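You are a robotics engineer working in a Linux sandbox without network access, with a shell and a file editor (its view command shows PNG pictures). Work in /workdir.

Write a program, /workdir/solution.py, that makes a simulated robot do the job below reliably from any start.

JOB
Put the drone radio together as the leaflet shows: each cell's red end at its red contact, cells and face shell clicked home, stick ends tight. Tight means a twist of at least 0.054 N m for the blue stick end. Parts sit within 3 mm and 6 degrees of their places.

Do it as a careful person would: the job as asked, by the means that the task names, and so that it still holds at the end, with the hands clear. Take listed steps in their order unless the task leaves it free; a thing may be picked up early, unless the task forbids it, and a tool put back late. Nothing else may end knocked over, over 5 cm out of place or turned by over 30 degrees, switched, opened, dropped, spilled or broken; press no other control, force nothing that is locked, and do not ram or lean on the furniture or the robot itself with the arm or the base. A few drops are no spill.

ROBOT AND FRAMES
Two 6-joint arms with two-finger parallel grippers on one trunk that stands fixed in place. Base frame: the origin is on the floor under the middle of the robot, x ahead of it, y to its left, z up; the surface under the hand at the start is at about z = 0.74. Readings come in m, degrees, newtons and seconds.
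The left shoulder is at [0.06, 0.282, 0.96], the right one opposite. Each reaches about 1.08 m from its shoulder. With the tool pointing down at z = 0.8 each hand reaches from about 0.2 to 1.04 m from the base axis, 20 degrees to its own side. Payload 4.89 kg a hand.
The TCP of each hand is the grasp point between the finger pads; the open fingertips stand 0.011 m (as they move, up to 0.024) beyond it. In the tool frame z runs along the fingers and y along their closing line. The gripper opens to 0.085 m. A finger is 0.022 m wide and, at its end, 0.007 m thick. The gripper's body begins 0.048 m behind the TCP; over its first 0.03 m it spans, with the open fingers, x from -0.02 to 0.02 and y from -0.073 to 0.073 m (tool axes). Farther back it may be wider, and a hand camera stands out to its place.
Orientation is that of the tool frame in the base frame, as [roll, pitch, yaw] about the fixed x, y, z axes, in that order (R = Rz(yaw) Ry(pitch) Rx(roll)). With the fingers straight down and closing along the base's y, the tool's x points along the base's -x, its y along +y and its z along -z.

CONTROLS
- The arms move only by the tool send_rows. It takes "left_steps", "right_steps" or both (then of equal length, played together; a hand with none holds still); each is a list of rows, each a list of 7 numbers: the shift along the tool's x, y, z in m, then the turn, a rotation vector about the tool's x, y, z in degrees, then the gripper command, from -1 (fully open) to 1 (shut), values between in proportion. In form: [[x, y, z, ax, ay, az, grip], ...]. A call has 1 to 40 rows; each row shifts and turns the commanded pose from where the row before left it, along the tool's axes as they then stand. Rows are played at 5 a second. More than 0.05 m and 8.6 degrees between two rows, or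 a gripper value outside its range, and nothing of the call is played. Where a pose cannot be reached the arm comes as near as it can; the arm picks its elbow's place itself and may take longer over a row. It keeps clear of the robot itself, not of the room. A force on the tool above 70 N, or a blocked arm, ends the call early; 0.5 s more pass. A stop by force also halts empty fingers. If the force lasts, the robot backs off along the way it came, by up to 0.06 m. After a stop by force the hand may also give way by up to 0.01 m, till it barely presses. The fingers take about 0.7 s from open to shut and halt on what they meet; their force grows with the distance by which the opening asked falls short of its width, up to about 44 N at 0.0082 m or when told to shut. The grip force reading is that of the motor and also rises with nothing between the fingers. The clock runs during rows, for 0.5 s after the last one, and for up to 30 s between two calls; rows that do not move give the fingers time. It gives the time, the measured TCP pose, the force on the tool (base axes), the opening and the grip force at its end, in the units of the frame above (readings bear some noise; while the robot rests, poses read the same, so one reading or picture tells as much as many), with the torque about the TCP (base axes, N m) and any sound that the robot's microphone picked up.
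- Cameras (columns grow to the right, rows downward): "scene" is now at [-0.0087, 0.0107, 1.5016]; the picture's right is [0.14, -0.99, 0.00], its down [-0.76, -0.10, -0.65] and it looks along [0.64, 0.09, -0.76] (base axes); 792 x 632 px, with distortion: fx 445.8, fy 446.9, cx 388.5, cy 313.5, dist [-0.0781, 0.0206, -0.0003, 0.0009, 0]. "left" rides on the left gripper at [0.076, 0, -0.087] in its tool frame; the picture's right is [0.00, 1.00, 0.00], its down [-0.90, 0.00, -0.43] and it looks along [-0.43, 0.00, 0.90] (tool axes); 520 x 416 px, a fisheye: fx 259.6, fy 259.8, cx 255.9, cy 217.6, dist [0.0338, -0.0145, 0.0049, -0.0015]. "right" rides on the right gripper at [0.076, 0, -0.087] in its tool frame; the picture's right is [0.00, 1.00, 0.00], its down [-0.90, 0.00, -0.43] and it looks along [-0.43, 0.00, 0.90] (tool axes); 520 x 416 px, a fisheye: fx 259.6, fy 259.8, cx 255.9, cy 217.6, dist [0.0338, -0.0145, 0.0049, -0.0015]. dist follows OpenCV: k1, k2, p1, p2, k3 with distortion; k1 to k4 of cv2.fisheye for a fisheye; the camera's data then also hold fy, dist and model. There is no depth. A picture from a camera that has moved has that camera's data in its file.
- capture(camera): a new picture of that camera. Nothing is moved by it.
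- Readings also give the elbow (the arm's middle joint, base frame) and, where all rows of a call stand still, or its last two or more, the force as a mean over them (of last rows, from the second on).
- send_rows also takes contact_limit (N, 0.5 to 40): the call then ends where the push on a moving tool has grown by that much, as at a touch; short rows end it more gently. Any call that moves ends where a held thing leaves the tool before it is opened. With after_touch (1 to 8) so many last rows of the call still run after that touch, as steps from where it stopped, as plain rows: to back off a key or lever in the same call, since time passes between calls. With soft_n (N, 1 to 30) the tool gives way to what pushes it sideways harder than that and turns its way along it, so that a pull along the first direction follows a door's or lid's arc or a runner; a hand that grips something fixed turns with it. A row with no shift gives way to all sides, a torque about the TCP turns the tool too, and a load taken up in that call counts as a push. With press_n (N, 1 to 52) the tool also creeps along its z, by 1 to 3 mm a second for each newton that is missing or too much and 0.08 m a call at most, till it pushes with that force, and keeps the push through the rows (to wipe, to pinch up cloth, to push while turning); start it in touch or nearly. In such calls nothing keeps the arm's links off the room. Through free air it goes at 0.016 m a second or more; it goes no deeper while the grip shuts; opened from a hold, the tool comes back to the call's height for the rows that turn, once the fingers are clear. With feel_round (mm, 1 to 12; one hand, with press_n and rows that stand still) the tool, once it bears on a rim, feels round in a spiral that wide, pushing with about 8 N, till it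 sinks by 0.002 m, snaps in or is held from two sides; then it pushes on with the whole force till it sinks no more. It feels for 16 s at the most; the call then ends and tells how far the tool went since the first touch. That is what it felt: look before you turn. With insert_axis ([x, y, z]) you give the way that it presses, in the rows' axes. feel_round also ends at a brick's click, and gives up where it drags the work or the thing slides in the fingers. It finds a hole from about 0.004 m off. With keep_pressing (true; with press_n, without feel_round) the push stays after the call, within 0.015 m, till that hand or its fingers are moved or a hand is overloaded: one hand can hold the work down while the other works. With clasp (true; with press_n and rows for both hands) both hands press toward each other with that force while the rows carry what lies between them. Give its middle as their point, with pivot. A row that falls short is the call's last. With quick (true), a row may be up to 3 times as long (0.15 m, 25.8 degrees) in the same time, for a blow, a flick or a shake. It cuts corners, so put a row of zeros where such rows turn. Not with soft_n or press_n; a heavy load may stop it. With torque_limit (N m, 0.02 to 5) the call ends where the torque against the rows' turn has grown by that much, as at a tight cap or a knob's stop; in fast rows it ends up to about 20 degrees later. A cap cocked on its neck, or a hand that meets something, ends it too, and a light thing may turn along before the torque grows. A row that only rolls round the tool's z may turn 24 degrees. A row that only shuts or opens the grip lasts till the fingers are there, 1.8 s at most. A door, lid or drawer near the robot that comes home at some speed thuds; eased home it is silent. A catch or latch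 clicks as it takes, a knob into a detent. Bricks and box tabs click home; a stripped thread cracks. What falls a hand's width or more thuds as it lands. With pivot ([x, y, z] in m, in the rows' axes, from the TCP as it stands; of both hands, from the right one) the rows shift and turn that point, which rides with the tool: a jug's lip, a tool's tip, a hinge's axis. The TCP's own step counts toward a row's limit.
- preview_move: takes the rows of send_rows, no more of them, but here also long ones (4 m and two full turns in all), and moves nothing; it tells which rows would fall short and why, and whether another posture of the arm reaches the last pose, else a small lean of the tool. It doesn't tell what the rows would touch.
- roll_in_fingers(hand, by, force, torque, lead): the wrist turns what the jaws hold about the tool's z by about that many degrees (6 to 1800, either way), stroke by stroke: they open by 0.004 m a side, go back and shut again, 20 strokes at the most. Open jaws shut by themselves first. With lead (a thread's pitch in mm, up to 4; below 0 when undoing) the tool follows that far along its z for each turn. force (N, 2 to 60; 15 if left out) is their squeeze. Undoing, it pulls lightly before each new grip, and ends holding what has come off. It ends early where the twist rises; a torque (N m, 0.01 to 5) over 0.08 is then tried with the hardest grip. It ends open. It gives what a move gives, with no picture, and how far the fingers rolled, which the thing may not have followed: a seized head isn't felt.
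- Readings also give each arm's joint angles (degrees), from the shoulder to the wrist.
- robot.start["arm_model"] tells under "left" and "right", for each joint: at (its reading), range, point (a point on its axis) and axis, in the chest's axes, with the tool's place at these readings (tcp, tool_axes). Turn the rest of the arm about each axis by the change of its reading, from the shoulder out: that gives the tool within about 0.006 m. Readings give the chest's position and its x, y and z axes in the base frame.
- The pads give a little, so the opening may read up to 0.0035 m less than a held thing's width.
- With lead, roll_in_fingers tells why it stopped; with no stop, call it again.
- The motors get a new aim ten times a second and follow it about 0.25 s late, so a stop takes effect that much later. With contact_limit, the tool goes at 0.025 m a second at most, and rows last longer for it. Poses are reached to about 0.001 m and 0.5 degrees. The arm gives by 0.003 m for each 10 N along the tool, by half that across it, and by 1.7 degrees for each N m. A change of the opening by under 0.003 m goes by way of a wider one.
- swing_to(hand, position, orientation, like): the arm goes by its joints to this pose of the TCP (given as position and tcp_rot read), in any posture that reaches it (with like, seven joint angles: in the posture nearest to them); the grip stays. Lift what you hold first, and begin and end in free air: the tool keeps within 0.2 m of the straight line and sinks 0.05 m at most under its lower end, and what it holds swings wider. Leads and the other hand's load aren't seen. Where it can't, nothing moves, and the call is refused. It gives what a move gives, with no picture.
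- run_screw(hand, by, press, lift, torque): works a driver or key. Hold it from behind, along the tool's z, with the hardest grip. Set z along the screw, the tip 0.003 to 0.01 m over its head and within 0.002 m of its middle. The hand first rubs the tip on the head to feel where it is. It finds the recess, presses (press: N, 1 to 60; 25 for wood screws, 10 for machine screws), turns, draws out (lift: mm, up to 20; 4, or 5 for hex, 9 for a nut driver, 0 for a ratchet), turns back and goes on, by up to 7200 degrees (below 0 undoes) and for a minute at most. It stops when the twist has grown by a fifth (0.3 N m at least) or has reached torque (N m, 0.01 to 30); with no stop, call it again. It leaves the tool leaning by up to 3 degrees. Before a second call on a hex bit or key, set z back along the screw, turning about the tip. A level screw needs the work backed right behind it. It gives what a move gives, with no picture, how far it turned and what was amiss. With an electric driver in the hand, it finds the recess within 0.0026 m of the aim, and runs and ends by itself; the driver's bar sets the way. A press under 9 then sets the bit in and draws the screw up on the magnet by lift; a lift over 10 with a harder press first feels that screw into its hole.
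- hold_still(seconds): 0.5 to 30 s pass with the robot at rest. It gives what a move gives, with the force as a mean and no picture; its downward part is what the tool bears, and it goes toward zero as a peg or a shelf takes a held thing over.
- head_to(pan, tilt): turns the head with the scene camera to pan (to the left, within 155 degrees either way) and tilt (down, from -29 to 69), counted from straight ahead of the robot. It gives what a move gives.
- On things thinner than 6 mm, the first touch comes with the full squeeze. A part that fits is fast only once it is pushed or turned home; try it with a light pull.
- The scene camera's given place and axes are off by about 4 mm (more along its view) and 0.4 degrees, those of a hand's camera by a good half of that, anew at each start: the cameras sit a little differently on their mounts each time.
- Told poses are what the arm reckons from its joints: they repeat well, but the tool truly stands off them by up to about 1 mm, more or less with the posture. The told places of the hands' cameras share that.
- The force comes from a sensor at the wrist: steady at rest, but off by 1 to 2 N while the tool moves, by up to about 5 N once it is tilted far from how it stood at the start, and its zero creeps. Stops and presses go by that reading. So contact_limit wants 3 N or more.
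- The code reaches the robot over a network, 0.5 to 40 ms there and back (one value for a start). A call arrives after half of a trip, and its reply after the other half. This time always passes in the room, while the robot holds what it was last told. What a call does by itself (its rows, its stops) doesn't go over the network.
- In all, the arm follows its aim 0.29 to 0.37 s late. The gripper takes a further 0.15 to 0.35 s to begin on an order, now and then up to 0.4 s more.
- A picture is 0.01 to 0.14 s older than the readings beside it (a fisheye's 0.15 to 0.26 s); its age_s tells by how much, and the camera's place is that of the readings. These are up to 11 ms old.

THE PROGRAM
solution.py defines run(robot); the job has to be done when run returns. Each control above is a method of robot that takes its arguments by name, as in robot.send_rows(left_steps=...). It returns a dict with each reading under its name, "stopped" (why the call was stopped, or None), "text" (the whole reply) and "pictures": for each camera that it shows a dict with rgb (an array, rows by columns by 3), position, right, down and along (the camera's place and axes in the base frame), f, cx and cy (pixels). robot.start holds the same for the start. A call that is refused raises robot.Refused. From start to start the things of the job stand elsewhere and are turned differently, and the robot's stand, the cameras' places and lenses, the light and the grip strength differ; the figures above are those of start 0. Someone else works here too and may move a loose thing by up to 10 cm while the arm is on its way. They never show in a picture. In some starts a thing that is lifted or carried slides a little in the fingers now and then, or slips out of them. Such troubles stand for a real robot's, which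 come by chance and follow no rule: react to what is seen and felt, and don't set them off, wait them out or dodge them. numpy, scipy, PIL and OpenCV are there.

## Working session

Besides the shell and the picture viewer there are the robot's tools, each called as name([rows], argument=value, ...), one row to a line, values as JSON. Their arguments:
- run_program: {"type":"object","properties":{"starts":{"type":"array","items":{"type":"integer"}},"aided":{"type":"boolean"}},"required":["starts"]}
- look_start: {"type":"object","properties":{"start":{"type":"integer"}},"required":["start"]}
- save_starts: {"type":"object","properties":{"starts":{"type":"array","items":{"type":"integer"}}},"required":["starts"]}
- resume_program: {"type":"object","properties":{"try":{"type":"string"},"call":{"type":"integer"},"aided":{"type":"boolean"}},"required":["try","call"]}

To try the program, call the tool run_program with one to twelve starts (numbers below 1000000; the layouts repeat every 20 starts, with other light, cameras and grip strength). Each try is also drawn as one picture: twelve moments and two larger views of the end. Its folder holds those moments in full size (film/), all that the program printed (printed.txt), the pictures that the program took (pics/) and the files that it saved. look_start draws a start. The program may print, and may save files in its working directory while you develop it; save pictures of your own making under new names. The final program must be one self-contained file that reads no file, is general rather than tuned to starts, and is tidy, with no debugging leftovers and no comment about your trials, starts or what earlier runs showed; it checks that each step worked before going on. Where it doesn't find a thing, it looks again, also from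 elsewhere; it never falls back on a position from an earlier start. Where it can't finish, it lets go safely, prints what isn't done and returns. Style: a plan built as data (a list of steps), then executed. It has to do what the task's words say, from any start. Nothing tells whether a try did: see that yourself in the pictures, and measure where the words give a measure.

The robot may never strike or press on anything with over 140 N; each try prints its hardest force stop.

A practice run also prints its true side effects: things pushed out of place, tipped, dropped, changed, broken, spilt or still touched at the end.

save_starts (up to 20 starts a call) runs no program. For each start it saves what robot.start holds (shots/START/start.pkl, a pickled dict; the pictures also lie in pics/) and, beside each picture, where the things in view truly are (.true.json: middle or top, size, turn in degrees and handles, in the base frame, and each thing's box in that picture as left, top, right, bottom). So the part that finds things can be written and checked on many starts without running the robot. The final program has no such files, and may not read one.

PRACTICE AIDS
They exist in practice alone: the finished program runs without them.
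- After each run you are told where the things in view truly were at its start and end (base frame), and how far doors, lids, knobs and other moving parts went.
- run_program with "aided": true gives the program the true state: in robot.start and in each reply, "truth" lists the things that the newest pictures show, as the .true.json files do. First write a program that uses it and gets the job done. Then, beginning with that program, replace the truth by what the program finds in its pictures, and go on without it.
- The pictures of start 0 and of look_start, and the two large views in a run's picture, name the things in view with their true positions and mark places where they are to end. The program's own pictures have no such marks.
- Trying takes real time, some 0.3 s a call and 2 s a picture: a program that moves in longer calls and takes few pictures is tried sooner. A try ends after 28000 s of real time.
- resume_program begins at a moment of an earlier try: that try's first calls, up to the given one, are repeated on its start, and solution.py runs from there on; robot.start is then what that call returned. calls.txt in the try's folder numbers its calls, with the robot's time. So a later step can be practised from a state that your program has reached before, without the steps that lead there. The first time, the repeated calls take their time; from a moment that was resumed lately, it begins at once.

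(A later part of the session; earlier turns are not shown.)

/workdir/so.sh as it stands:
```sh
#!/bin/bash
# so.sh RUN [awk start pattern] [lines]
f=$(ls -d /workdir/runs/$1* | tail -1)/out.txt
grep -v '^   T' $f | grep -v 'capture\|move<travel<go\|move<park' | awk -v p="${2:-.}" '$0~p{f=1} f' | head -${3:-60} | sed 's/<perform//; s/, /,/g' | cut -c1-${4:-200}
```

```bash
cd /workdir; cat src/a_geom.py src/b_models.py src/d_kinds.py src/z_dev.py
```

```text
"""Puts the drone radio together: cells, gimbals, face shell and stick ends.

The parts are found by matching solid models of them to the cameras' pictures. Poses are
4 x 4 matrices in the base frame, lengths are metres and angles degrees unless noted.
"""
import itertools
from collections import namedtuple
from dataclasses import dataclass, field

import cv2
import numpy as np
from scipy.spatial.transform import Rotation

MM = 0.001
TABLE = 0.740
UP = np.array([0.0, 0.0, 1.0])


# ---------------------------------------------------------------------------------------------
# Frames
# ---------------------------------------------------------------------------------------------

def turn(axes, degrees):
    return Rotation.from_euler(axes, degrees, degrees=True).as_matrix()


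def frame(origin=(0.0, 0.0, 0.0), rotation=np.eye(3)):
    pose = np.eye(4)
    pose[:3, :3], pose[:3, 3] = rotation, origin
    return pose


def inverse(pose):
    return frame(-pose[:3, :3].T @ pose[:3, 3], pose[:3, :3].T)


def apply(pose, points):
    return np.asarray(points) @ pose[:3, :3].T + pose[:3, 3]


def shifted(pose, shift):
    return frame(pose[:3, 3] + shift, pose[:3, :3])


def at_height(pose, z):
    return shifted(pose, UP * (z - pose[2, 3]))


def nudged(pose, twist, axes=np.eye(3)):
    """The pose shifted by twist[:3] and turned about its origin by twist[3:] (radians)."""
    spin = Rotation.from_rotvec(axes @ twist[3:]).as_matrix()
    return frame(pose[:3, 3] + axes @ twist[:3], spin @ pose[:3, :3])


def unit(vectors):
    return vectors / np.maximum(np.linalg.norm(vectors, axis=-1, keepdims=True), 1e-12)


def angle_between(a, b):
    return np.degrees(np.arccos(np.clip(unit(a) @ unit(b), -1, 1)))


def bearing(vector):
    return np.degrees(np.arctan2(vector[1], vector[0]))


def wrap(degrees):
    return (degrees + 180) % 360 - 180


def apart(a, b):
    """Horizontal distance between the origins of two poses."""
    return np.linalg.norm(a[:2, 3] - b[:2, 3])


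def ramp(values, zero, one):
    return np.clip((values - zero) / (one - zero), 0, 1)


# ---------------------------------------------------------------------------------------------
# Solid models
# ---------------------------------------------------------------------------------------------

# Where two finishes meet, the one listed first tells how the edge looks: its side is the higher
# one in the given mix of red, green and blue. Polished steel mirrors its surroundings.
FINISHES = ('red', 'green', 'blue', 'ring', 'steel', 'black', 'white', 'none')
RED, GREEN, BLUE, RING, STEEL, BLACK, WHITE, NONE = range(len(FINISHES))
EDGE_MIX = np.array([[1, -1, 0], [-1, 1, 0], [-1, 0, 1], [0, 0, 1], [0, 0, 0], [-1, 0, 0],
                     [0, 0, 1], [0, 0, 0]], np.float32)
SHADES = (RED, GREEN, BLUE, BLACK, WHITE)
SHADE_OF = np.array([RED, GREEN, BLUE, WHITE, STEEL, BLACK, WHITE, NONE])

SKIN = 0.5 * MM  # by how much the parts are bigger than they look

Solid = namedtuple('Solid', 'finish round centre half traced')


def box(finish, x, y, half_x, half_y, bottom, top, traced=True):
    """A box, in millimetres. The outline of a traced solid is used to measure poses."""
    return Solid(finish, False, np.array([x, y, (bottom + top) / 2]) * MM,
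                 np.array([half_x, half_y, (top - bottom) / 2]) * MM, traced)


def rod(finish, x, y, radius, bottom, top, traced=True):
    """An upright cylinder, in millimetres."""
    return box(finish, x, y, radius, radius, bottom, top, traced)._replace(round=True)


class Model:
    """A union of boxes and cylinders."""

    def __init__(self, solids, spacing=1.5 * MM):
        self.solids, self.spacing = solids, spacing
        self.finish = np.array([s.finish for s in solids])
        self.round = np.array([s.round for s in solids])
        self.centres = np.array([s.centre for s in solids])
        self.halves = np.array([s.half for s in solids])
        low, high = (self.centres - self.halves).min(0), (self.centres + self.halves).max(0)
        self.middle, self.half = (low + high) / 2, (high - low) / 2
        self.radius = np.linalg.norm(self.half)
        self.creases = [line for s in solids if s.traced for line in self._creases(s)]

    def _line(self, middle, direction, half):
        steps = np.linspace(-half, half, max(1, int(2 * half / self.spacing)) + 2)[1:-1]
        return middle + steps[:, None] * direction, np.tile(direction, (len(steps), 1))

    def _creases(self, solid):
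        axes = np.eye(3)
        if solid.round:
            count = max(12, int(2 * np.pi * solid.half[0] / self.spacing))
            angles = np.linspace(0, 2 * np.pi, count, endpoint=False)
            out = np.column_stack([np.cos(angles), np.sin(angles), 0 * angles])
            for side in (1, -1) if solid.half[2] > 0.3 * MM else (1,):
                yield solid.centre + solid.half * (out + side * UP), np.cross(UP, out)
            return
        for along in np.flatnonzero(solid.half[:2] > 0.9 * self.spacing):
            for up in (1, -1) if solid.half[2] > 0.3 * MM else (1,):
                for side in (1, -1):
                    middle = solid.centre + solid.half * (side * axes[1 - along] + up * UP)
                    yield self._line(middle, axes[along], 0.92 * solid.half[along])

    def outline(self, eye):
        """Points and tangents of all edges that may show from a point of the model's frame."""
        lines = list(self.creases)
        for solid in self.solids:
            offset = (eye - solid.centre)[:2]
            distance = np.linalg.norm(offset)
            if solid.round and solid.traced and solid.half[2] > 2 * MM and distance > solid.half[0]:
                for side in (1, -1):
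                    angle = np.arctan2(offset[1], offset[0])
                    angle += side * np.arccos(solid.half[0] / distance)
                    middle = solid.centre + solid.half * [np.cos(angle), np.sin(angle), 0]
                    lines.append(self._line(middle, UP, solid.half[2]))
        return [np.concatenate(column) for column in zip(*lines)]

    def cast(self, eye, rays):
        """Distance and finish that each unit ray from the eye meets first."""
        depth, finish = np.full(len(rays), np.inf), np.full(len(rays), NONE)
        ahead = rays @ (self.middle - eye)
        close = np.flatnonzero(np.sum((self.middle - eye) ** 2) - ahead ** 2 < self.radius ** 2)
        rays = np.where(np.abs(rays[close]) < 1e-9, 1e-9, rays[close])
        offset = eye - self.centres
        enter, leave = np.zeros((len(rays), len(offset))), np.inf
        for axis in range(3):
            middle = np.outer(1 / rays[:, axis], -offset[:, axis])
            spread = np.outer(1 / np.abs(rays[:, axis]), self.halves[:, axis])
            enter, leave = np.maximum(enter, middle - spread), np.minimum(leave, middle + spread)
        if self.round.any():
            flat = offset[self.round, :2]
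            a, b = np.sum(rays[:, :2] ** 2, 1)[:, None], rays[:, :2] @ flat.T
            c = np.sum(flat ** 2, 1) - self.halves[self.round, 0] ** 2
            root = np.sqrt(np.maximum(b * b - a * c, 0))
            enter[:, self.round] = np.maximum(enter[:, self.round], (-b - root) / a)
            leave[:, self.round] = np.minimum(leave[:, self.round], (-b + root) / a)
        enter[enter >= leave] = np.inf
        depth[close] = enter.min(1)
        finish[close] = np.where(np.isfinite(depth[close]), self.finish[enter.argmin(1)], NONE)
        return depth, finish

    def lattice(self):
        """Points at the corners, edges and faces of the solids' bounds."""
        return (self.centres[:, None] + self.halves[:, None] * (np.indices((3, 3, 3)).reshape(3, -1).T - 1)
                ).reshape(-1, 3)

    def distance(self, points):
        """Distance of each point from the model; negative inside."""
        offset = np.abs(points[:, None] - self.centres)
        excess = offset - self.halves
        radial = np.hypot(offset[..., 0], offset[..., 1]) - self.halves[:, 0]
        excess[:, self.round, 0], excess[:, self.round, 1] = radial[:, self.round], -1
        outside = np.linalg.norm(np.maximum(excess, 0), axis=-1)
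        return (outside + np.minimum(excess.max(-1), 0)).min(1)


Body = namedtuple('Body', 'model pose')


def cast(bodies, eye, rays):
    """Distance, finish and index of the body that each ray meets first."""
    depth, finish = np.full(len(rays), np.inf), np.full(len(rays), NONE)
    owner = np.full(len(rays), -1)
    for index, (model, pose) in enumerate(bodies):
        hit, hit_finish = model.cast(apply(inverse(pose), eye), rays @ pose[:3, :3])
        first = hit < depth
        depth[first], finish[first], owner[first] = hit[first], hit_finish[first], index
    return depth, finish, owner


def clearance(bodies, points):
    """Distance of each point from the nearest of the bodies."""
    gaps = [model.distance(apply(inverse(pose), points)) for model, pose in bodies]
    return np.min(gaps, axis=0) if gaps else np.full(len(points), np.inf)


def back_shell_model():
    """x runs along the shell towards the cells' red contacts, y towards the antenna."""
    solids = [box(BLACK, 0, 0, 84.6, 58.6, 0, 3.7, False), box(GREEN, 0, 21, 19.9, 28.9, 3.7, 5.4),
              box(BLACK, 0, 65, 4, 6, 3, 11, False), box(BLACK, 0, 75.5, 20, 4.5, 2, 12, False)]
    solids += [box(BLACK, x, y, half, half, 5.4, 6.2) for x, y, half in
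               ((0, 20, 6), (-10, 40, 3), (9, 39, 2.5), (-8, 2, 2), (10, 2, 2))]
    for side in (1, -1):
        bay, pocket = 40 * side, 48 * side
        solids += [box(BLACK, 83.5 * side, 0, 1.5, 58.5, 3.7, 13),
                   box(BLACK, 0, 57.5 * side, 84.5, 1.5, 3.7, 13),
                   box(RED, bay + 10, -31, 5.2, 1.7, 3.7, 3.9),
                   box(RED, bay + 10, -31, 1.7, 5.2, 3.7, 3.9),
                   box(RED, bay + 34.5, -31, 1.5, 6, 3.7, 22, False),
                   box(STEEL, bay - 34.5, -31, 1.5, 6, 3.7, 22, False)]
        for end in (1, -1):
            solids += [box(BLACK, pocket + 21.8 * end, 22, 1.5, 23.3, 3.7, 11, False),
                       box(BLACK, pocket, 22 + 21.8 * end, 23.3, 1.5, 3.7, 11, False),
                       box(BLACK, bay + 22 * end, -31, 2.5, 12, 3.7, 8, False),
                       box(BLACK, bay + 22 * end, -41.5, 2.5, 1.5, 3.7, 20, False),
                       box(BLACK, bay + 22 * end, -20.5, 2.5, 1.5, 3.7, 20, False)]
    return Model(solids, 2 * MM)


def face_shell_model():
    """The axes are those of the back shell; the lug in the middle is its handle."""
    solids = [box(WHITE, 0, 0, 85, 59, 0.5, 20), box(STEEL, 0, 0, 6, 10, 20, 34, False),
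              box(BLACK, 0, -36, 26.8, 13.8, 20, 20.1),
              box(STEEL, 0, -36, 23.5, 10.7, 20, 20.2, False)]
    for side in (1, -1):
        solids.append(rod(BLACK, 48 * side, 22, 18.3, 20, 20.05, False))
        solids += [rod(BLACK, x * side, y, 3.9, 20, 21.4) for x, y in ((42, -28), (42, -43), (58, -35))]
    return Model(solids, 2 * MM)


BACK_SHELL = back_shell_model()
FACE_SHELL = face_shell_model()
CELL = Model([rod(GREEN, 0, 0, 8.7, -32.3, 19.5), rod(RED, 0, 0, 8.7, 19.5, 32.2),
              rod(STEEL, 0, 0, 7, -32.4, -32, False), rod(STEEL, 0, 0, 3.5, 32, 33, False)])
GIMBAL = Model([box(BLACK, 0, 0, 19.9, 19.9, 0.6, 21.1), rod(STEEL, 0, 0, 18, 21.1, 29.7, False),
                rod(RING, 0, 0, 18.1, 29.7, 29.9), rod(BLACK, 0, 0, 14.35, 29.9, 30.15),
                rod(STEEL, 0, 0, 2.2, 30, 45, False)])
STICK_END = Model([rod(BLUE, 0, 0, 6.05, 0.7, 15.6), rod(BLUE, 0, 0, 6.85, 15.6, 17.6)], 1 * MM)


def fingertip_depth(gap):
    """How far the fingertips stand beyond the TCP at an opening."""
    return np.interp(gap / MM, (0, 21, 32, 42, 64, 85), (24, 24.2, 23.2, 22, 17.7, 10.7)) * MM


def gripper_model(gap):
    """Fingers, their links and the palm, in the tool frame."""
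    inner, tip = gap / 2 / MM, fingertip_depth(gap) / MM
    solids = [box(NONE, 0, 0, 38, 40, -110, -62, False)]
    for side in (1, -1):
        solids += [box(NONE, 0, side * (inner + 3.8), 11.3, 4, tip - 40, tip, False),
                   box(NONE, 0, side * (inner + 11), 7, 4, tip - 40, tip - 11, False),
                   box(NONE, 0, side * (inner + 11), 14, 9, tip - 60, tip - 36, False),
                   box(NONE, 0, side * (inner + 28), 14, 10, tip - 70, tip - 42, False),
                   box(NONE, 0, side * (inner / 4 + 40), 20, 24, -85, tip - 60, False)]
    return Model(solids)


def gripper_points(gap):
    """Points on the gripper, its camera and the wrist, in the tool frame."""
    behind = Model([box(NONE, 68, 0, 28, 22, -112, -76), box(NONE, 0, 0, 42, 42, -260, -110)])
    return np.r_[gripper_model(gap).lattice(), behind.lattice()]


# ---------------------------------------------------------------------------------------------
# The kinds of part
# ---------------------------------------------------------------------------------------------

@dataclass(eq=False)
class Kind:
    """A kind of part: how it looks, how it lies and how it is taken."""
    name: str
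    model: Model
    shades: tuple           # the shades that tell it from other things
    grain: float            # resolution of the search for it
    tile: float             # width of that search's tiles, over the camera's height
    level: float            # height of its telling features when it rests
    attitudes: list         # the ways in which it normally rests
    tumbles: list           # the other ways in which it may lie after a fall
    freedom: tuple          # doubt in a pose found by that search, see fit()
    rating: float = 0.0     # the least rating of a true sighting from close by
    spins: tuple = (0,)     # turns about its z that leave it the same
    jaws: tuple = ()        # bearings about its z along which the fingers can close on it
    width: float = 0.0      # between the fingers
    play: float = 0.0       # by how much more they open to take it
    pinch: float = 0.0      # the place on its z that is pinched ...
    depth: float = 0.0      # ... how far the fingertips reach beyond that ...
    slack: float = 0.0      # ... and by how much they may fall short


def headings(step, lean=0, span=360):
    return [turn('yz', (lean, heading)) for heading in np.arange(0, span, step)]


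QUARTERS, ALL_ROUND = (0, 90, 180, 270), tuple(range(0, 360, 15))
ON_TABLE = (10, 10, 0.02, 0.02, 0.02, 6)
ANYHOW = (8, 8, 8, 15, 15, 15)

BACK = Kind('back shell', BACK_SHELL, (BLACK, GREEN), 4 * MM, 3, 7 * MM, headings(10), [], ON_TABLE)
FACE = Kind('face shell', FACE_SHELL, (WHITE, BLACK), 3 * MM, 3, 20 * MM, headings(10), [], ON_TABLE,
            rating=0.4, jaws=(0, 180),
            width=12 * MM, play=18 * MM, pinch=28 * MM, depth=6 * MM, slack=3 * MM)
CELLS = Kind('cell', CELL, (GREEN, RED), 2 * MM, 0.5, 9 * MM, headings(15, 90),
             headings(45, 60) + headings(45, 120) + headings(360) + headings(360, 180),
             (8, 8, 4, 10, 10, 10), rating=0.45, jaws=None,
             width=18 * MM, play=14 * MM, pinch=0, depth=7 * MM, slack=4 * MM)
GIMBALS = Kind('gimbal', GIMBAL, (BLACK, WHITE), 1.5 * MM, 0.3, 26 * MM, headings(15, span=90),
               headings(30, 90) + headings(45, 25), ON_TABLE, rating=0.42, spins=QUARTERS, jaws=QUARTERS,
               width=40 * MM, play=14 * MM, pinch=15 * MM, depth=5.5 * MM, slack=6 * MM)
ENDS = Kind('stick end', STICK_END, (BLUE,), 1.5 * MM, 0.3, 10 * MM, headings(360),
            headings(30, 90) + headings(360, 180), (8, 8, 5, 0.02, 0.02, 0.02),
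            rating=0.55, spins=ALL_ROUND, jaws=None,
            width=14 * MM, play=12 * MM, pinch=11 * MM, depth=7 * MM, slack=8.5 * MM)

Part = namedtuple('Part', 'kind pose')


def body_of(part):
    return Body(part.kind.model, part.pose)


def overlap(kind, pose, views, known):
    """The least resemblance over those views that show the part."""
    scores = np.array([resemblance(kind, pose, view, known) for view in views])
    return np.nanmin(scores) if np.isfinite(scores).any() else 0.0


def rate(kind, pose, views, known, freedom, axes=np.eye(3)):
    """Refines the pose of a part and rates, from 0 to 1, how well the views bear it out."""
    result = fit([(kind.model, np.eye(4))], pose, views, freedom, known, axes)
    return result.quality * overlap(kind, result.pose, views, known), result.pose


def guesses_after_fall(kind, pose, views, known):
    """The likeliest poses of a part that the first view shows, at any height and in any attitude."""
    middle = middle_of(kind, pose)
    sight = middle - views[0].pose[:3, 3]
    poses = [shifted(pose, sight * rise / sight[2]) for rise in np.arange(-4, 42, 4) * MM]
    pose = max(poses, key=lambda pose: overlap(kind, pose, views, known))
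    middle = middle_of(kind, pose)
    poses = [frame(middle - rotation @ kind.model.middle, rotation)
             for rotation in kind.tumbles + kind.attitudes[::3]]
    return [pose] + sorted(poses, key=lambda pose: -overlap(kind, pose, views, known))[:5]


def sightings(kind, views, area, known, fallen=False, most=6):
    """Where two or more views agree on a kind of part, as (rating, pose), best first."""
    attitudes = kind.attitudes + (kind.tumbles if fallen else [])
    source = {id(pose): (score, pose, view) for view in views
              for score, pose in spot(kind, view, area, attitudes, known)}
    rated = []
    for _, pose in distinct(kind, [found[:2] for found in source.values()])[:most]:
        first = source[id(pose)][2]
        rest = [view for view in views if view is not first and view.sees(middle_of(kind, pose)[None])[0]]
        seeing = [first] + sorted(rest, key=lambda view: apart(view.pose, pose))[:2]
        if rest and fallen:
            rated += [rate(kind, guess, seeing, known, ANYHOW)
                      for guess in guesses_after_fall(kind, pose, seeing, known)]
        elif rest:
            rated.append(rate(kind, pose, seeing, known, kind.freedom))
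    kept = []
    for rating, pose in sorted(rated, key=lambda pair: -pair[0]):
        bodies = [Body(kind.model, other) for _, other in kept]
        if clearance(bodies, middle_of(kind, pose)[None])[0] > 4 * MM:
            kept.append((rating, pose))
    return kept


# ---------------------------------------------------------------------------------------------
# Ways to hold a part
# ---------------------------------------------------------------------------------------------

def top_of(part, up=UP):
    """The direction of a part that points up when it is mounted; for a cell, that nearest to up."""
    axis = part.pose[:3, 2]
    return unit(up - axis * (axis @ up) + [1e-6, 0, 0]) if part.kind is CELLS else axis


def closing_lines(part):
    """The directions along which the fingers can close on a part as it lies."""
    kind, pose = part
    if kind.jaws is None and abs(pose[2, 2]) < np.cos(np.radians(8)):
        return [side * unit(np.cross(UP, pose[:3, 2])) for side in (1, -1)]
    lines = [pose[:3, :3] @ turn('z', angle)[:, 0] for angle in kind.jaws or ALL_ROUND]
    return [line for line in lines if abs(line[2]) < 0.5]


def pinches(part):
    """Poses of the tool that pinch a part, each with the price of its being out of the ordinary."""
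    kind, pose = part
    places = (0, 12 * MM, -12 * MM, 22 * MM, -22 * MM) if kind is CELLS else (kind.pinch,)
    for line in closing_lines(part):
        down = unit(line * line[2] - UP)
        tilt = np.degrees(np.arctan2(np.cross(down, -top_of(part)) @ line, -down @ top_of(part)))
        leans = {np.clip(tilt, -most, most) for most in (30, 15, 0)}
        if abs(tilt) > 150:
            leans |= {-lean for lean in leans}
        for lean, place in itertools.product(sorted(leans), places):
            along = Rotation.from_rotvec(line * lean, degrees=True).apply(down)
            origin = apply(pose, UP * place) - along * (fingertip_depth(kind.width) - kind.depth)
            price = abs(wrap(tilt - lean)) / 4 + abs(place - kind.pinch) / (2 * MM)
            yield price, frame(origin, np.column_stack([np.cross(line, along), line, along]))


def setting(held, seat):
    """The pose of the tool that puts a held part at a seat, with the camera towards the robot."""
    kind, in_tool = held
    if kind is CELLS:
        along, down = in_tool[:3, 2], -top_of(held, -UP)
        return seat @ inverse(frame(in_tool[:3, 3], np.column_stack([down, np.cross(along, down), along])))
    tools = [seat @ frame(rotation=turn('z', spin)) @ inverse(in_tool) for spin in kind.spins]
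    return min(tools, key=lambda tool: abs(heading_of(tool)))




# ---- development wrapper (not part of the final program) ----
import pickle as _pk, time as _tm, traceback as _tb, sys as _sys, builtins as _bi
def _ps(T):
    return f"{np.round(T[:3,3]*1000,1).tolist()} {np.round(Rotation.from_matrix(T[:3,:3]).as_euler('zyx',degrees=True),1).tolist() if abs(T[2,2])>0.9 else np.round(T[:3,2],3).tolist()}"
class _Rec:
    def __init__(s,robot,out):
        s.r=robot; s.start=robot.start; s.Refused=robot.Refused; s.log=[]; s.out=out
    def __getattr__(s,name):
        def f(**k):
            r=getattr(s.r,name)(**k)
            q={a:b for a,b in r.items()}
            if 'pictures' in q: q['pictures']={c:{**p,'rgb':cv2.imencode('.png',p['rgb'])[1].tobytes()} for c,p in q['pictures'].items()}
            s.log.append((name,k,q)); n=len(s.log)
            fr=_sys._getframe(1); st=[]
            while fr is not None and len(st)<4:
                if fr.f_code.co_name not in('call','send','wrapped','<listcomp>'): st.append(fr.f_code.co_name)
                fr=fr.f_back
            who='<'.join(st[:3])
            if name=='capture':
                tr=[f"{t['name'][-6:]}{np.round(np.array(t['centre'])*1000).astype(int).tolist()}y{t['yaw']:.0f}t{t['tilt']}" for t in r.get('truth') or [] if any(w in t['name'] for w in('shell','lithium','gimbal','stick end'))]
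                _bi.print(f"#{n} capture {k['camera']} {who}",file=s.out,flush=True)
                if tr: _bi.print('   T',' '.join(tr).replace(', ',','),file=s.out,flush=True)
            else:
                h=k.get('hand') or ('left' if 'left_steps' in k else 'right' if 'right_steps' in k else getattr(_sys._getframe(1).f_locals.get('self'),'side','left'))
                known=('time','left_','right_','chest','head pan','left joints allow','right joints allow')
                ex=' | '.join(l for l in r['text'].split('\n') if not l.startswith(known)).replace("the force on the tool changed by as much as was asked; the commanded pose now lies on the row's line, as far along as the tool got",'TOUCH')
                op={a:(len(b) if a.endswith('steps') else b) for a,b in k.items()}
                if h+'_position' in r:
                    _bi.print(f"#{n} t{r['time']:.0f} {who} {name if name!='send_rows' else ''}{list(op.values())} {h[0]} p{np.round(np.array(r[h+'_position'])*1000,1).tolist()} r{r[h+'_tcp_rot']} F{r.get(h+'_mean force') or r[h+'_contact_force']} Tz{r[h+'_ft_torque'][2]} g{r[h+'_finger_gap']*1000:.1f}/{r[h+'_grasp_force']:.0f} {ex}".replace(', ',','),file=s.out,flush=True)
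                else: _bi.print(f"#{n} {name} {ex}",file=s.out,flush=True)
            return r
        return f
_run=run
_out=None
def dbg(*a): _bi.print('  ',*a,file=_out,flush=True)
def print(*a,**k):
    dbg('!!!',*a)
_fit=fit
def fit(parts,pose,views,*a,**k):
    f=_fit(parts,pose,views,*a,**k); fr=_sys._getframe(1)
    names=[]
    while fr is not None: names.append(fr.f_code.co_name); fr=fr.f_back
    if 'sightings' not in names and 'spot_radio' not in names and 'weigh_up' not in names:
        nm={id(BACK_SHELL):'back',id(FACE_SHELL):'face',id(CELL):'cell',id(GIMBAL):'gimbal',id(STICK_END):'end'}.get(id(list(parts)[0][0]),'?')
        dbg('fit',names[0],nm,len(views),_ps(f.pose),'d',np.round((f.pose[:3,3]-pose[:3,3])*1000,1).tolist(),'%.1fdeg'%np.degrees(Rotation.from_matrix(pose[:3,:3].T@f.pose[:3,:3]).magnitude()),'q%.2f n%.0f'%f[1:3])
    return f
_sightings=sightings
def sightings(kind,views,area,known,fallen=False,most=6):
    r=_sightings(kind,views,area,known,fallen,most)
    dbg('sight',kind.name,len(views),'fallen' if fallen else '',' ; '.join(f"{a:.2f} {np.round(middle_of(kind,p)*1000).astype(int).tolist()} {np.round(p[:3,2],2).tolist() if p[2,2]<0.995 else ''}" for a,p in r[:3]))
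    return r
def run(robot):
    global _out
    _out=open('out.txt','w'); rec=_Rec(robot,_out); t=_tm.time()
    try: (globals().get('experiment') or _run)(rec)
    except Exception:
        _tb.print_exc(file=_out); _bi.print('CRASH',_tb.format_exc()[-300:])
    finally:
        dbg('real time',round(_tm.time()-t),'cpu',round(_tm.process_time()))
        st=dict(robot.start); st.pop('pictures',None)
        _pk.dump((st,rec.log),open('log.pkl','wb'))
```

```bash
cd /workdir; cat src/c_vision.py; ls runs | tail -8
```

```text
# ---------------------------------------------------------------------------------------------
# Pictures
# ---------------------------------------------------------------------------------------------

WOOD = np.array([172, 147, 115], np.float32)
WORK_AREA = ((0.30, -0.36), (0.93, 0.52))


def camera_pose(picture):
    axes = np.column_stack([picture['right'], picture['down'], picture['along']])
    return frame(picture['position'], Rotation.from_matrix(axes).as_matrix())


@dataclass
class Camera:
    """What is learnt about a camera: the table's hue in it and how it truly sits on its mount."""
    hue: np.ndarray = None
    correction: np.ndarray = field(default_factory=lambda: np.zeros(6))


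class View:
    """A picture, balanced on the wood of the table. Blinds are bodies that block the sight."""

    def __init__(self, picture, camera, blinds=()):
        self.camera, self.blinds = camera, list(blinds)
        self.told = camera_pose(picture)
        self.fisheye = picture['model'] == 'fisheye'
        self.focal = np.array([picture['f'], picture['fy']])
        self.centre = np.array([picture['cx'], picture['cy']])
        self.dist = picture['dist']
        self.image = self._balanced(picture['rgb'].astype(np.float32))

    @property
    def pose(self):
        return nudged(self.told, self.camera.correction, self.told[:3, :3])

    def _balanced(self, rgb):
        smooth = cv2.blur(rgb, (3, 3)) + 1
        if self.camera.hue is None:
            (x0, y0), (x1, y1) = WORK_AREA
            grid = np.mgrid[x0:x1:0.01, y0:y1 - 0.2:0.01, TABLE:TABLE + 1].reshape(3, -1).T
            hues = -np.diff(np.log(self.sample(smooth, self.project(grid)) + 1e-3), axis=-1)
            hues = hues[(hues[:, 1] > 0.16) & (hues[:, 0] > 0) & (hues[:, 0] < 0.32)]
            near = np.linalg.norm(hues[:, None] - hues[::10], axis=-1) < 0.04
            self.camera.hue = np.median(hues[near[:, near.sum(0).argmax()]], axis=0)
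        hues = -np.diff(np.log(smooth), axis=-1)
        wood = (np.linalg.norm(hues - self.camera.hue, axis=-1) < 0.07) & (smooth[..., 1] > 50)
        level = np.median(smooth[wood, 1]) if wood.mean() > 0.02 else WOOD[1]
        tint = np.exp([self.camera.hue[0], 0, -self.camera.hue[1]])
        return (rgb * WOOD / (level * tint)).astype(np.float32)

    def project(self, points, pose=None):
        local = apply(inverse(self.pose if pose is None else pose), points)
        k = self.dist
        if self.fisheye:
            radius = np.hypot(local[..., 0], local[..., 1]) + 1e-12
            theta = np.arctan2(radius, local[..., 2])
            scale = theta * np.polyval([k[3], k[2], k[1], k[0], 1], theta ** 2) / radius
            return local[..., :2] * scale[..., None] * self.focal + self.centre
        x, y = np.moveaxis(local[..., :2] / np.maximum(local[..., 2:], 1e-3), -1, 0)
        square = x * x + y * y
        scale = np.polyval([k[4], k[1], k[0], 1], square)
        bent = [x * scale + 2 * k[2] * x * y + k[3] * (square + 2 * x * x),
                y * scale + 2 * k[3] * x * y + k[2] * (square + 2 * y * y)]
        return np.stack(bent, -1) * self.focal + self.centre

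    @staticmethod
    def sample(image, pixels):
        """The image at an array of pixel positions."""
        flat = pixels.reshape(-1, 2).astype(np.float32)
        padded = np.resize(flat, (len(flat) // 256 + 1, 256, 2))
        values = cv2.remap(image, padded, None, cv2.INTER_LINEAR).reshape(-1, 3)
        return values[:len(flat)].reshape(pixels.shape[:-1] + (3,))

    def sees(self, points):
        """Which of the points are in the picture and not behind a blind."""
        pose, pixels = self.pose, self.project(points)
        rays = unit(points - pose[:3, 3])
        inside = np.all((pixels > 3) & (pixels < np.array(self.image.shape[1::-1]) - 4), axis=-1)
        inside &= rays @ pose[:3, 2] > np.cos(np.radians(59))
        depth = cast(self.blinds, pose[:3, 3], rays[inside])[0]
        inside[inside] = depth > np.linalg.norm(points[inside] - pose[:3, 3], axis=-1)
        return inside

    def shows_table(self, points):
        """At which points the picture has the hue of the bare table."""
        colours = self.sample(cv2.blur(self.image, (3, 3)), self.project(points)) + 1
        off_hue = np.linalg.norm(np.diff(np.log(colours / WOOD), axis=-1), axis=-1)
        return (off_hue < 0.08) & (colours[..., 1] > 60) & self.sees(points)

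    def shades(self, points):
        """For each of the SHADES, how surely the picture shows it at each point."""
        red, green, blue = np.moveaxis(self.sample(self.image, self.project(points)) + 5, -1, 0)
        light = (red + green + blue) / 3
        warmth, greenness = (red - blue) / light, (green - np.maximum(red, blue)) / green
        plain = ramp(np.abs(warmth), 0.3, 0.15) * ramp(greenness, 0.2, 0.1)
        return {RED: ramp((red - np.maximum(green, blue)) / red, 0.3, 0.5) * ramp(red, 50, 80),
                GREEN: ramp(greenness, 0.08, 0.22),
                BLUE: ramp((blue - red) / blue, 0.25, 0.5) * ramp(green / red, 0.9, 1.2),
                BLACK: ramp(light, 95, 70) * np.maximum(plain, ramp(light, 55, 40)),
                WHITE: ramp(light, 90, 125) * plain}


# ---------------------------------------------------------------------------------------------
# Finding parts
# ---------------------------------------------------------------------------------------------

def grid_about(centre, counts, step, z):
    """A level grid of points that reaches so many steps from a centre along x and along y."""
    x, y = np.meshgrid(*[c + np.arange(-n, n + 1) * step for c, n in zip(centre, counts)],
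                       indexing='ij')
    return np.stack([x, y, np.full_like(x, z)], -1)


def resting(model, rotation, xy, floor=TABLE):
    """The pose of a model whose middle is over xy and whose lowest point is on the floor."""
    halves = np.abs(rotation[2]) * model.halves
    reach = np.where(model.round, np.hypot(halves[:, 0], halves[:, 1]) + halves[:, 2], halves.sum(1))
    middle = rotation @ model.middle
    lowest = np.min(model.centres @ rotation[2] - reach) - SKIN
    return frame([xy[0] - middle[0], xy[1] - middle[1], floor - lowest], rotation)


def shades_of(bodies, eye, grid):
    """The shades in which the bodies cover a grid of points, seen from the eye."""
    return SHADE_OF[cast(bodies, eye, unit(grid.reshape(-1, 3) - eye))[1]].reshape(grid.shape[:2])


def likeness(kind, pose, eye, grid, maps):
    """For each shift of a pose, how much more of each shade is where it belongs than elsewhere."""
    shade = shades_of([Body(kind.model, pose)], eye, grid)
    region = cv2.dilate((shade != NONE).astype(np.uint8), np.ones((7, 7), np.uint8)) > 0
    scores = []
    for wanted, seen in maps.items():
        inside, outside = shade == wanted, region & (shade != wanted) & (shade != STEEL)
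        weight = inside / max(inside.sum(), 4) - outside / outside.sum()
        scores.append(cv2.matchTemplate(seen, weight.astype(np.float32), cv2.TM_CCORR))
    return np.mean(scores, axis=0)


def spot(kind, view, area, attitudes, known=(), floor=TABLE):
    """Rough poses, as (score, pose), at which a picture shows a kind of part within an area.

    The area is searched tile by tile, since a part looks different from each direction.
    """
    eye, step, z = view.pose[:3, 3], kind.grain, floor + kind.level
    low, size = np.array(area[0]), np.subtract(area[1], area[0])
    tiles = np.ceil(size / (kind.tile * (eye[2] - z))).astype(int)
    search = np.ceil(size / tiles / 2 / step).astype(int)
    margin = np.full(2, int((kind.model.radius + 8 * MM) / step))
    spots = []
    for tile in np.ndindex(*tiles):
        centre = low + (np.array(tile) + 0.5) * size / tiles
        grid = grid_about(centre, margin + search, step, z)
        maps = view.shades(grid)
        if min(maps[shade].sum() for shade in kind.shades) < 4:
            continue
        seen = view.sees(grid.reshape(-1, 3)).reshape(grid.shape[:2])
        explained = shades_of(known, eye, grid)
        maps = {s: (maps[s] * (seen & (explained != s))).astype(np.float32) for s in kind.shades}
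        if min(shade_map.sum() for shade_map in maps.values()) < 4:
            continue
        grid = grid_about(centre, margin, step, z)
        poses = [resting(kind.model, attitude, centre, floor) for attitude in attitudes]
        scores = np.array([likeness(kind, pose, eye, grid, maps) for pose in poses])
        best = scores.max(0)
        peaks = (best >= cv2.dilate(best, np.ones((7, 7), np.uint8))) & (best > 0.2)
        for i, j in np.argwhere(peaks):
            shift = np.array([i - search[0], j - search[1], 0]) * step
            spots.append((best[i, j], shifted(poses[scores[:, i, j].argmax()], shift)))
    return distinct(kind, spots)


def middle_of(kind, pose):
    return apply(pose, kind.model.middle)


def distinct(kind, rated):
    """The best of each cluster of (score, pose) pairs, best first."""
    kept = []
    for score, pose in sorted(rated, key=lambda pair: -pair[0]):
        gaps = [np.linalg.norm(middle_of(kind, pose) - middle_of(kind, p)) for _, p in kept]
        if min(gaps, default=1) > 1.6 * kind.model.half.min():
            kept.append((score, pose))
    return kept


# ---------------------------------------------------------------------------------------------
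# Measuring poses
# ---------------------------------------------------------------------------------------------

Edges = namedtuple('Edges', 'points normals found weights finishes')
Fit = namedtuple('Fit', 'pose quality support')
BLUR_DOUBT = 0.4  # pixels by which blur may swell or shrink all patches of one finish


def trace(view, bodies, others, reach):
    """Finds the bodies' visible edges in a picture, up to reach pixels from where they belong."""
    eye = view.pose[:3, 3]
    points, tangents = [], []
    for model, pose in bodies:
        local_points, local_tangents = model.outline(apply(inverse(pose), eye))
        points.append(apply(pose, local_points))
        tangents.append(local_tangents @ pose[:3, :3].T)
    points, tangents = np.concatenate(points), np.concatenate(tangents)
    sight = points - eye
    distance = np.linalg.norm(sight, axis=1)
    across = unit(np.cross(sight, tangents)) * (distance / view.focal[0])[:, None]
    offsets = np.array([-1.8, -0.3, 0.3, 1.8])
    probes = points + offsets[:, None, None] * across
    depth, finish, owner = (values.reshape(4, -1) for values in cast(
        list(bodies) + list(others), eye, unit(probes.reshape(-1, 3) - eye)))
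    lead, second = np.minimum(finish[1], finish[2]), np.maximum(finish[1], finish[2])
    usable = (SHADE_OF[lead] != SHADE_OF[second]) & EDGE_MIX[lead].any(axis=1)
    usable &= (finish[0] == finish[1]) & (finish[2] == finish[3])
    usable &= np.minimum(depth[1], depth[2]) > distance - 5 * MM
    usable &= np.any((owner[1:3] >= 0) & (owner[1:3] < len(bodies)), axis=0)
    usable &= np.abs(np.sum(unit(sight) * tangents, axis=1)) < 0.95
    for side in (-3, 3):
        usable[usable] = view.sees((points + side * across)[usable])
    if not usable.any():
        return Edges(np.zeros((0, 3)), np.zeros((0, 2)), np.zeros((0, 2)), np.zeros(0), lead[:0])
    across *= np.where(finish[2] == lead, 1, -1)[:, None]
    points, tangents, across, lead = points[usable], tangents[usable], across[usable], lead[usable]

    pixels = view.project(points)
    along = unit(view.project(points + 0.2 * MM * tangents) - pixels)
    normals = along[:, ::-1] * [1, -1]
    normals *= np.sign(np.sum((view.project(points + across) - pixels) * normals, 1))[:, None]
    steps = np.arange(-reach - 1.5, reach + 1.6, 0.5)
    spots = (pixels[:, None, None] + steps[:, None, None] * normals[:, None, None]
             + np.array([-1, 0, 1])[:, None] * along[:, None, None])
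    profile = np.einsum('nsc,nc->ns', view.sample(view.image, spots).mean(2), EDGE_MIX[lead])
    slope = (profile[:, 4:] + profile[:, 3:-1] - profile[:, 1:-3] - profile[:, :-4]) / 3
    steps = steps[2:-2]
    before, here, after = slope[:, :-2], slope[:, 1:-1], slope[:, 2:]
    merit = here * ((here >= before) & (here > after)) * np.exp(-0.5 * (steps[1:-1] / reach) ** 2)
    pick = np.arange(len(merit)), merit.argmax(1)
    bend = np.maximum(2 * here[pick] - before[pick] - after[pick], 1e-6)
    offset = steps[1:-1][pick[1]] + np.clip(0.25 * (after[pick] - before[pick]) / bend, -0.5, 0.5)
    return Edges(points, normals, pixels + offset[:, None] * normals, ramp(merit[pick], 3, 12), lead)


def misses(view, edges, motion=np.eye(4), camera=None):
    """Pixels by which the model's edges, moved by a motion, miss those that were found."""
    return np.sum((view.project(apply(motion, edges.points), camera) - edges.found) * edges.normals, 1)


def fit(parts, pose, views, freedom, others=(), axes=np.eye(3), calibrate=None,
        reaches=(7, 7, 5, 4, 3, 2, 2, 2)):
    """Refines the pose of rigidly joined parts until their edges lie on those in the views.

    freedom gives the doubt in the first guess: three shifts (mm) and three turns (degrees) in
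    the given axes. With calibrate, the mount of that camera is refined along with the pose.
    """
    doubt = np.r_[np.array(freedom[:3]) * MM, np.radians(freedom[3:])]
    state = np.zeros(6)
    if calibrate:
        doubt = np.r_[doubt, [3 * MM, 3 * MM, 6 * MM], [np.radians(0.4)] * 3]
        state = np.r_[state, calibrate.correction]
    guess = pose
    for reach in reaches:
        bodies = [Body(model, pose @ place) for model, place in parts]
        traced = [(view, trace(view, bodies, others, reach)) for view in views]

        def errors(trial):
            motion = nudged(guess, trial[:6], axes) @ inverse(pose)
            return np.concatenate([
                misses(view, edges, motion,
                       nudged(view.told, trial[6:], view.told[:3, :3]) if calibrate else None)
                for view, edges in traced])

        strength = np.concatenate([edges.weights for _, edges in traced])
        if len(strength) < 8:
            return Fit(guess, 0.0, 0)
        error = errors(state)
        jacobian = np.column_stack([(errors(state + 1e-5 * e) - error) / 1e-5
                                    for e in np.eye(len(state))])
        blur = np.eye(len(FINISHES))[np.concatenate([edges.finishes for _, edges in traced])]
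        jacobian = np.column_stack([jacobian, blur])
        prior = np.r_[doubt, np.full(len(FINISHES), BLUR_DOUBT)] ** -2
        change = np.zeros(len(prior))
        for _ in range(5):
            weight = strength / (1 + ((error + jacobian @ change) / (0.25 * reach)) ** 2)
            normal = jacobian.T @ (weight[:, None] * jacobian) + np.diag(prior)
            pull = prior * np.r_[state, np.zeros(len(FINISHES))]
            change = -np.linalg.solve(normal, jacobian.T @ (weight * error) + pull)
        state = state + change[:len(state)]
        pose = nudged(guess, state[:6], axes)
        if calibrate:
            calibrate.correction = state[6:]
    agreement = strength * (np.abs(error + jacobian @ change) < 1)
    return Fit(pose, agreement.mean(), agreement.sum())


def resemblance(kind, pose, view, others):
    """The overlap, from 0 to 1, of a part's shades in a picture with where a pose puts them."""
    eye, middle, step = view.pose[:3, 3], middle_of(kind, pose), kind.grain / 2
    grid = grid_about(middle[:2], [int((kind.model.radius + 12 * MM) / step)] * 2, step, middle[2])
    points = grid.reshape(-1, 3)
    _, finish, owner = cast([Body(kind.model, pose), *others], eye, unit(points - eye))
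    own = (owner == 0).reshape(grid.shape[:2]).astype(np.uint8)
    near = cv2.distanceTransform(1 - own, cv2.DIST_L2, 3).ravel() * step < 10 * MM
    usable = near & view.sees(points) & (finish != STEEL)
    if np.sum(usable & (owner == 0)) < 0.3 * max(1, np.sum((owner == 0) & (finish != STEEL))):
        return np.nan
    maps, scores = view.shades(points), []
    for shade in kind.shades:
        due = SHADE_OF[finish] == shade
        inside, outside = usable & due & (owner == 0), usable & ~due & (owner <= 0)
        if inside.sum() > 8:
            scores.append(maps[shade][inside].sum() / (inside.sum() + maps[shade][outside].sum()))
    return np.mean(scores) if scores else np.nan


018_start124
019_start121
019_start124
020_start121
021_start120
021_start123
021_start124
021_start125
```

```bash
cd /workdir; ./so.sh 021_start123 'roll_in' 60 330
```

```text
#181 t402 tighten<carry_out<run roll_in_fingers['left',720,0.7,15,0.066] l p[731.7,-1.9,807.8] r[179.7,-0.6,179.7] F[0.33,-0.75,-0.6] Tz-0.01 g21.3/0 fingers rolled: 720.0 | strokes: 6
#182 t403 open<tighten<carry_out [1] l p[731.8,-1.9,807.9] r[179.7,-0.6,179.7] F[0.1,-0.9,-0.53] Tz-0.01 g26.4/0 
#183 t404 move<tighten<carry_out [5] l p[731.9,-1.9,810.9] r[-179.8,0.0,-179.8] F[-0.21,-0.38,-0.77] Tz-0.02 g26.4/0 
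#184 t406 feel<tighten<carry_out [3,4] l p[732.0,-1.8,808.8] r[-179.8,0.0,-179.8] F[-0.04,-0.37,-0.71] Tz0.01 g26.4/0 
#185 t455 tighten<carry_out<run roll_in_fingers['left',720,0.7,15,0.066] l p[731.2,-2.3,809.0] r[179.5,0.0,66.7] F[-0.05,-0.58,-0.4] Tz-0.02 g20.3/0 fingers rolled: 656.0 | strokes: 6 | stopped: the twist at the wrist rose to the torque asked for
#186 t456 open<tighten<carry_out [1] l p[731.2,-2.3,809.0] r[179.5,0.0,66.7] F[0.06,-0.75,-0.6] Tz-0.01 g26.4/0 
#187 t460 move<tighten<carry_out [19] l p[731.3,-1.9,811.3] r[179.8,0.2,-179.6] F[-0.58,-0.73,-0.72] Tz-0.03 g26.4/0 
#188 t462 move<bears_twist<tighten [5] l p[731.5,-1.9,809.4] r[179.8,0.2,-179.6] F[-0.42,-0.58,-0.68] Tz-0.01 g26.4/0 
#189 t463 open<shut<bears_twist [1] l p[731.5,-1.9,809.4] r[179.8,0.2,-179.6] F[-0.2,-0.49,-0.62] Tz-0.01 g14.1/27 
#190 t464 mean_torque<bears_twist<tighten [1] l p[731.5,-1.9,809.4] r[179.8,0.2,-179.6] F[-0.22,-0.54,-0.6] Tz0.0 g14.1/27 
#191 t465 mean_torque<bears_twist<tighten [1] l p[731.5,-1.9,809.4] r[179.8,0.2,-179.6] F[-0.16,-0.5,-0.61] Tz-0.01 g14.1/27 
#192 t466 mean_torque<bears_twist<tighten [1] l p[731.5,-1.9,809.4] r[179.8,0.2,-179.6] F[-0.15,-0.59,-0.49] Tz-0.02 g14.1/27 
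#193 t467 mean_torque<bears_twist<tighten [1] l p[731.5,-1.9,809.4] r[179.8,0.2,-179.6] F[-0.22,-0.6,-0.46] Tz-0.02 g14.1/27 
#194 t467 bears_twist<tighten<carry_out [1] l p[731.5,-2.0,809.5] r[179.8,0.2,177.3] F[0.3,-1.2,-0.1] Tz0.08 g14.1/26 
#195 t468 mean_torque<bears_twist<tighten [1] l p[731.5,-2.0,809.5] r[179.8,0.2,177.3] F[0.3,-1.07,-0.1] Tz0.07 g14.1/27 
#196 t469 mean_torque<bears_twist<tighten [1] l p[731.5,-2.0,809.5] r[179.8,0.2,177.2] F[0.37,-1.0,-0.06] Tz0.05 g14.1/26 
#197 t470 mean_torque<bears_twist<tighten [1] l p[731.5,-2.0,809.5] r[179.8,0.2,177.2] F[0.35,-0.93,-0.09] Tz0.06 g14.1/27 
#198 t471 bears_twist<tighten<carry_out [1] l p[731.5,-2.0,809.4] r[179.8,0.2,174.3] F[-0.5,-0.2,-0.5] Tz0.09 g14.1/26 
#199 t471 mean_torque<bears_twist<tighten [1] l p[731.5,-2.0,809.4] r[179.8,0.2,174.3] F[-0.66,-0.41,-0.51] Tz0.08 g14.1/26 
#200 t472 mean_torque<bears_twist<tighten [1] l p[731.5,-2.0,809.4] r[179.8,0.2,174.3] F[-0.57,-0.38,-0.52] Tz0.08 g14.1/26 
#201 t473 mean_torque<bears_twist<tighten [1] l p[731.5,-2.0,809.4] r[179.8,0.2,174.3] F[-0.57,-0.57,-0.5] Tz0.09 g14.1/27 
   twists [0.    0.072 0.096] 
#202 t474 open<bears_twist<tighten [1] l p[731.5,-2.0,809.5] r[179.8,0.2,174.3] F[-0.39,-0.58,-0.67] Tz0.0 g21.7/0 
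#203 t475 open<let_go<tighten [1] l p[731.5,-2.0,809.4] r[179.8,0.2,174.3] F[-0.27,-0.64,-0.78] Tz-0.01 g21.7/0 
#204 t477 move<let_go<tighten [7] l p[731.1,-1.6,845.1] r[179.8,0.2,174.3] F[-0.1,-1.0,-1.15] Tz-0.01 g21.7/0 
#205 t479 open<let_go<tighten [1] l p[731.1,-1.6,845.0] r[179.8,0.2,174.3] F[-0.29,-1.14,-1.3] Tz-0.02 g85.1/0 
   !!! first stick end: the left arm fell short
   fit measure_radio back 2 [691.5,32.7,740.0] [-65.2,-0.0,-0.0] d [0.3,0.2,0.0] 0.2deg q1.00 n1069
   fit rate end 2 [730.4,-1.2,782.0] [-65.2,0.3,0.9] d [-1.2,0.5,0.9] 1.0deg q1.00 n116
   >>> first stick end True 0.98 [-0.9 -0.9  0.9] 1.0
#212 t489 open<tighten<carry_out [1] l p[730.9,-1.6,839.0] r[-179.8,0.2,180.0] F[-0.63,-0.58,-0.58] Tz-0.02 g26.0/0 
#213 t492 feel<tighten<carry_out [9,4] l p[731.0,-1.9,809.3] r[-179.8,0.2,180.0] F[-0.22,-0.6,-0.03] Tz-0.01 g26.0/0 
#214 t504 tighten<carry_out<run roll_in_fingers['left',720,0.7,15,0.066] l p[731.0,-2.0,809.3] r[-179.8,0.2,174.4] F[-0.08,-0.82,-0.38] Tz0.01 g20.3/0 fingers rolled: 1.0 | strokes: 2 | stopped: the twist at the wrist rose to the torque asked for
#215 t505 open<tighten<carry_out [1] l p[731.0,-2.0,809.3] r[-179.8,0.2,174.4] F[-0.1,-0.92,-0.34] Tz-0.02 g26.4/0 
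#216 t506 move<tighten<carry_out [5] l p[732.0,-1.9,811.7] r[-179.8,0.2,-179.7] F[-0.41,-0.53,-0.67] Tz-0.01 g26.4/0 
#217 t508 move<bears_twist<tighten [5] l p[732.0,-2.0,809.7] r[-179.8,0.2,-179.7] F[-0.2,-0.43,-0.28] Tz-0.01 g26.4/0 
#218 t509 open<shut<bears_twist [1] l p[732.0,-2.1,809.7] r[-179.8,0.2,-179.7] F[-0.36,-0.38,-0.21] Tz-0.01 g14.1/27 
#219 t510 mean_torque<bears_twist<tighten [1] l p[732.0,-2.0,809.7] r[-179.8,0.2,-179.7] F[-0.43,-0.51,-0.28] Tz-0.01 g14.1/27 
#220 t511 mean_torque<bears_twist<tighten [1] l p[732.0,-2.1,809.7] r[-179.8,0.2,-179.7] F[-0.5,-0.45,-0.35] Tz0.0 g14.1/26 
#221 t512 mean_torque<bears_twist<tighten [1] l p[732.0,-2.0,809.7] r[-179.8,0.2,-179.7] F[-0.6,-0.44,-0.2] Tz-0.01 g14.1/27 
#222 t512 mean_torque<bears_twist<tighten [1] l p[732.0,-2.0,809.7] r[-179.8,0.2,-179.7] F[-0.62,-0.45,-0.31] Tz-0.01 g14.1/27 
#223 t513 bears_twist<tighten<carry_out [1] l p[732.0,-2.1,809.7] r[-179.9,0.2,177.4] F[0.2,-0.5,-0.2] Tz0.11 g14.1/27 
#224 t514 mean_torque<bears_twist<tighten [1] l p[732.0,-2.1,809.7] r[-179.9,0.2,177.3] F[0.18,-0.58,-0.39] Tz0.09 g14.1/27 
#225 t515 mean_torque<bears_twist<tighten [1] l p[732.0,-2.1,809.7] r[-179.9,0.2,177.3] F[0.17,-0.53,-0.36] Tz0.09 g14.1/27 
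#226 t516 mean_torque<bears_twist<tighten [1] l p[732.0,-2.1,809.7] r[-179.9,0.2,177.3] F[0.27,-0.49,-0.38] Tz0.09 g14.1/27 
#227 t516 bears_twist<tighten<carry_out [1] l p[732.0,-2.1,809.7] r[-179.9,0.2,174.4] F[-0.4,-0.9,-0.1] Tz0.09 g14.1/27 
#228 t517 mean_torque<bears_twist<tighten [1] l p[732.0,-2.1,809.7] r[-179.9,0.2,174.4] F[-0.39,-0.48,-0.03] Tz0.08 g14.1/26 
#229 t518 mean_torque<bears_twist<tighten [1] l p[732.0,-2.1,809.7] r[-179.9,0.2,174.4] F[-0.47,-0.42,-0.07] Tz0.07 g14.1/27 
#230 t519 mean_torque<bears_twist<tighten [1] l p[732.0,-2.1,809.7] r[-179.9,0.2,174.4] F[-0.47,-0.32,-0.15] Tz0.07 g14.1/27 
   twists [0.    0.098 0.081] 
#231 t520 open<bears_twist<tighten [1] l p[732.0,-2.1,809.7] r[-179.9,0.2,174.4] F[-0.38,-0.4,-0.49] Tz0.0 g22.4/0 
#232 t521 open<let_go<tighten [1] l p[732.0,-2.1,809.7] r[-179.9,0.2,174.4] F[-0.3,-0.42,-0.53] Tz0.0 g22.4/0 
#233 t523 move<let_go<tighten [7] l p[731.4,-2.0,844.9] r[-179.9,0.2,174.4] F[-0.16,-0.55,-0.68] Tz-0.03 g22.4/0 
#234 t525 open<let_go<tighten [1] l p[731.4,-2.0,844.9] r[-179.9,0.2,174.4] F[-0.1,-0.76,-0.56] Tz-0.03 g85.1/0 
   !!! first stick end: the left arm fell short
   fit measure_radio back 2 [691.7,33.1,740.0] [-65.5,-0.0,-0.0] d [0.2,0.4,0.0] 0.3deg q1.00 n1084
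   fit rate end 2 [730.7,-1.0,781.7] [-65.5,0.7,1.3] d [-0.9,0.5,0.7] 1.5deg q1.00 n117
   >>> first stick end True 0.98 [-0.8 -0.6  0.7] 1.5
#241 t535 open<tighten<carry_out [1] l p[731.6,-1.7,838.8] r[-180.0,-0.2,180.0] F[-0.68,-0.52,-0.67] Tz0.0 g25.6/0 
#242 t537 feel<tighten<carry_out [8,4] l p[731.7,-1.7,809.6] r[-180.0,-0.2,180.0] F[-0.16,-0.62,-0.08] Tz-0.01 g25.6/0 
```

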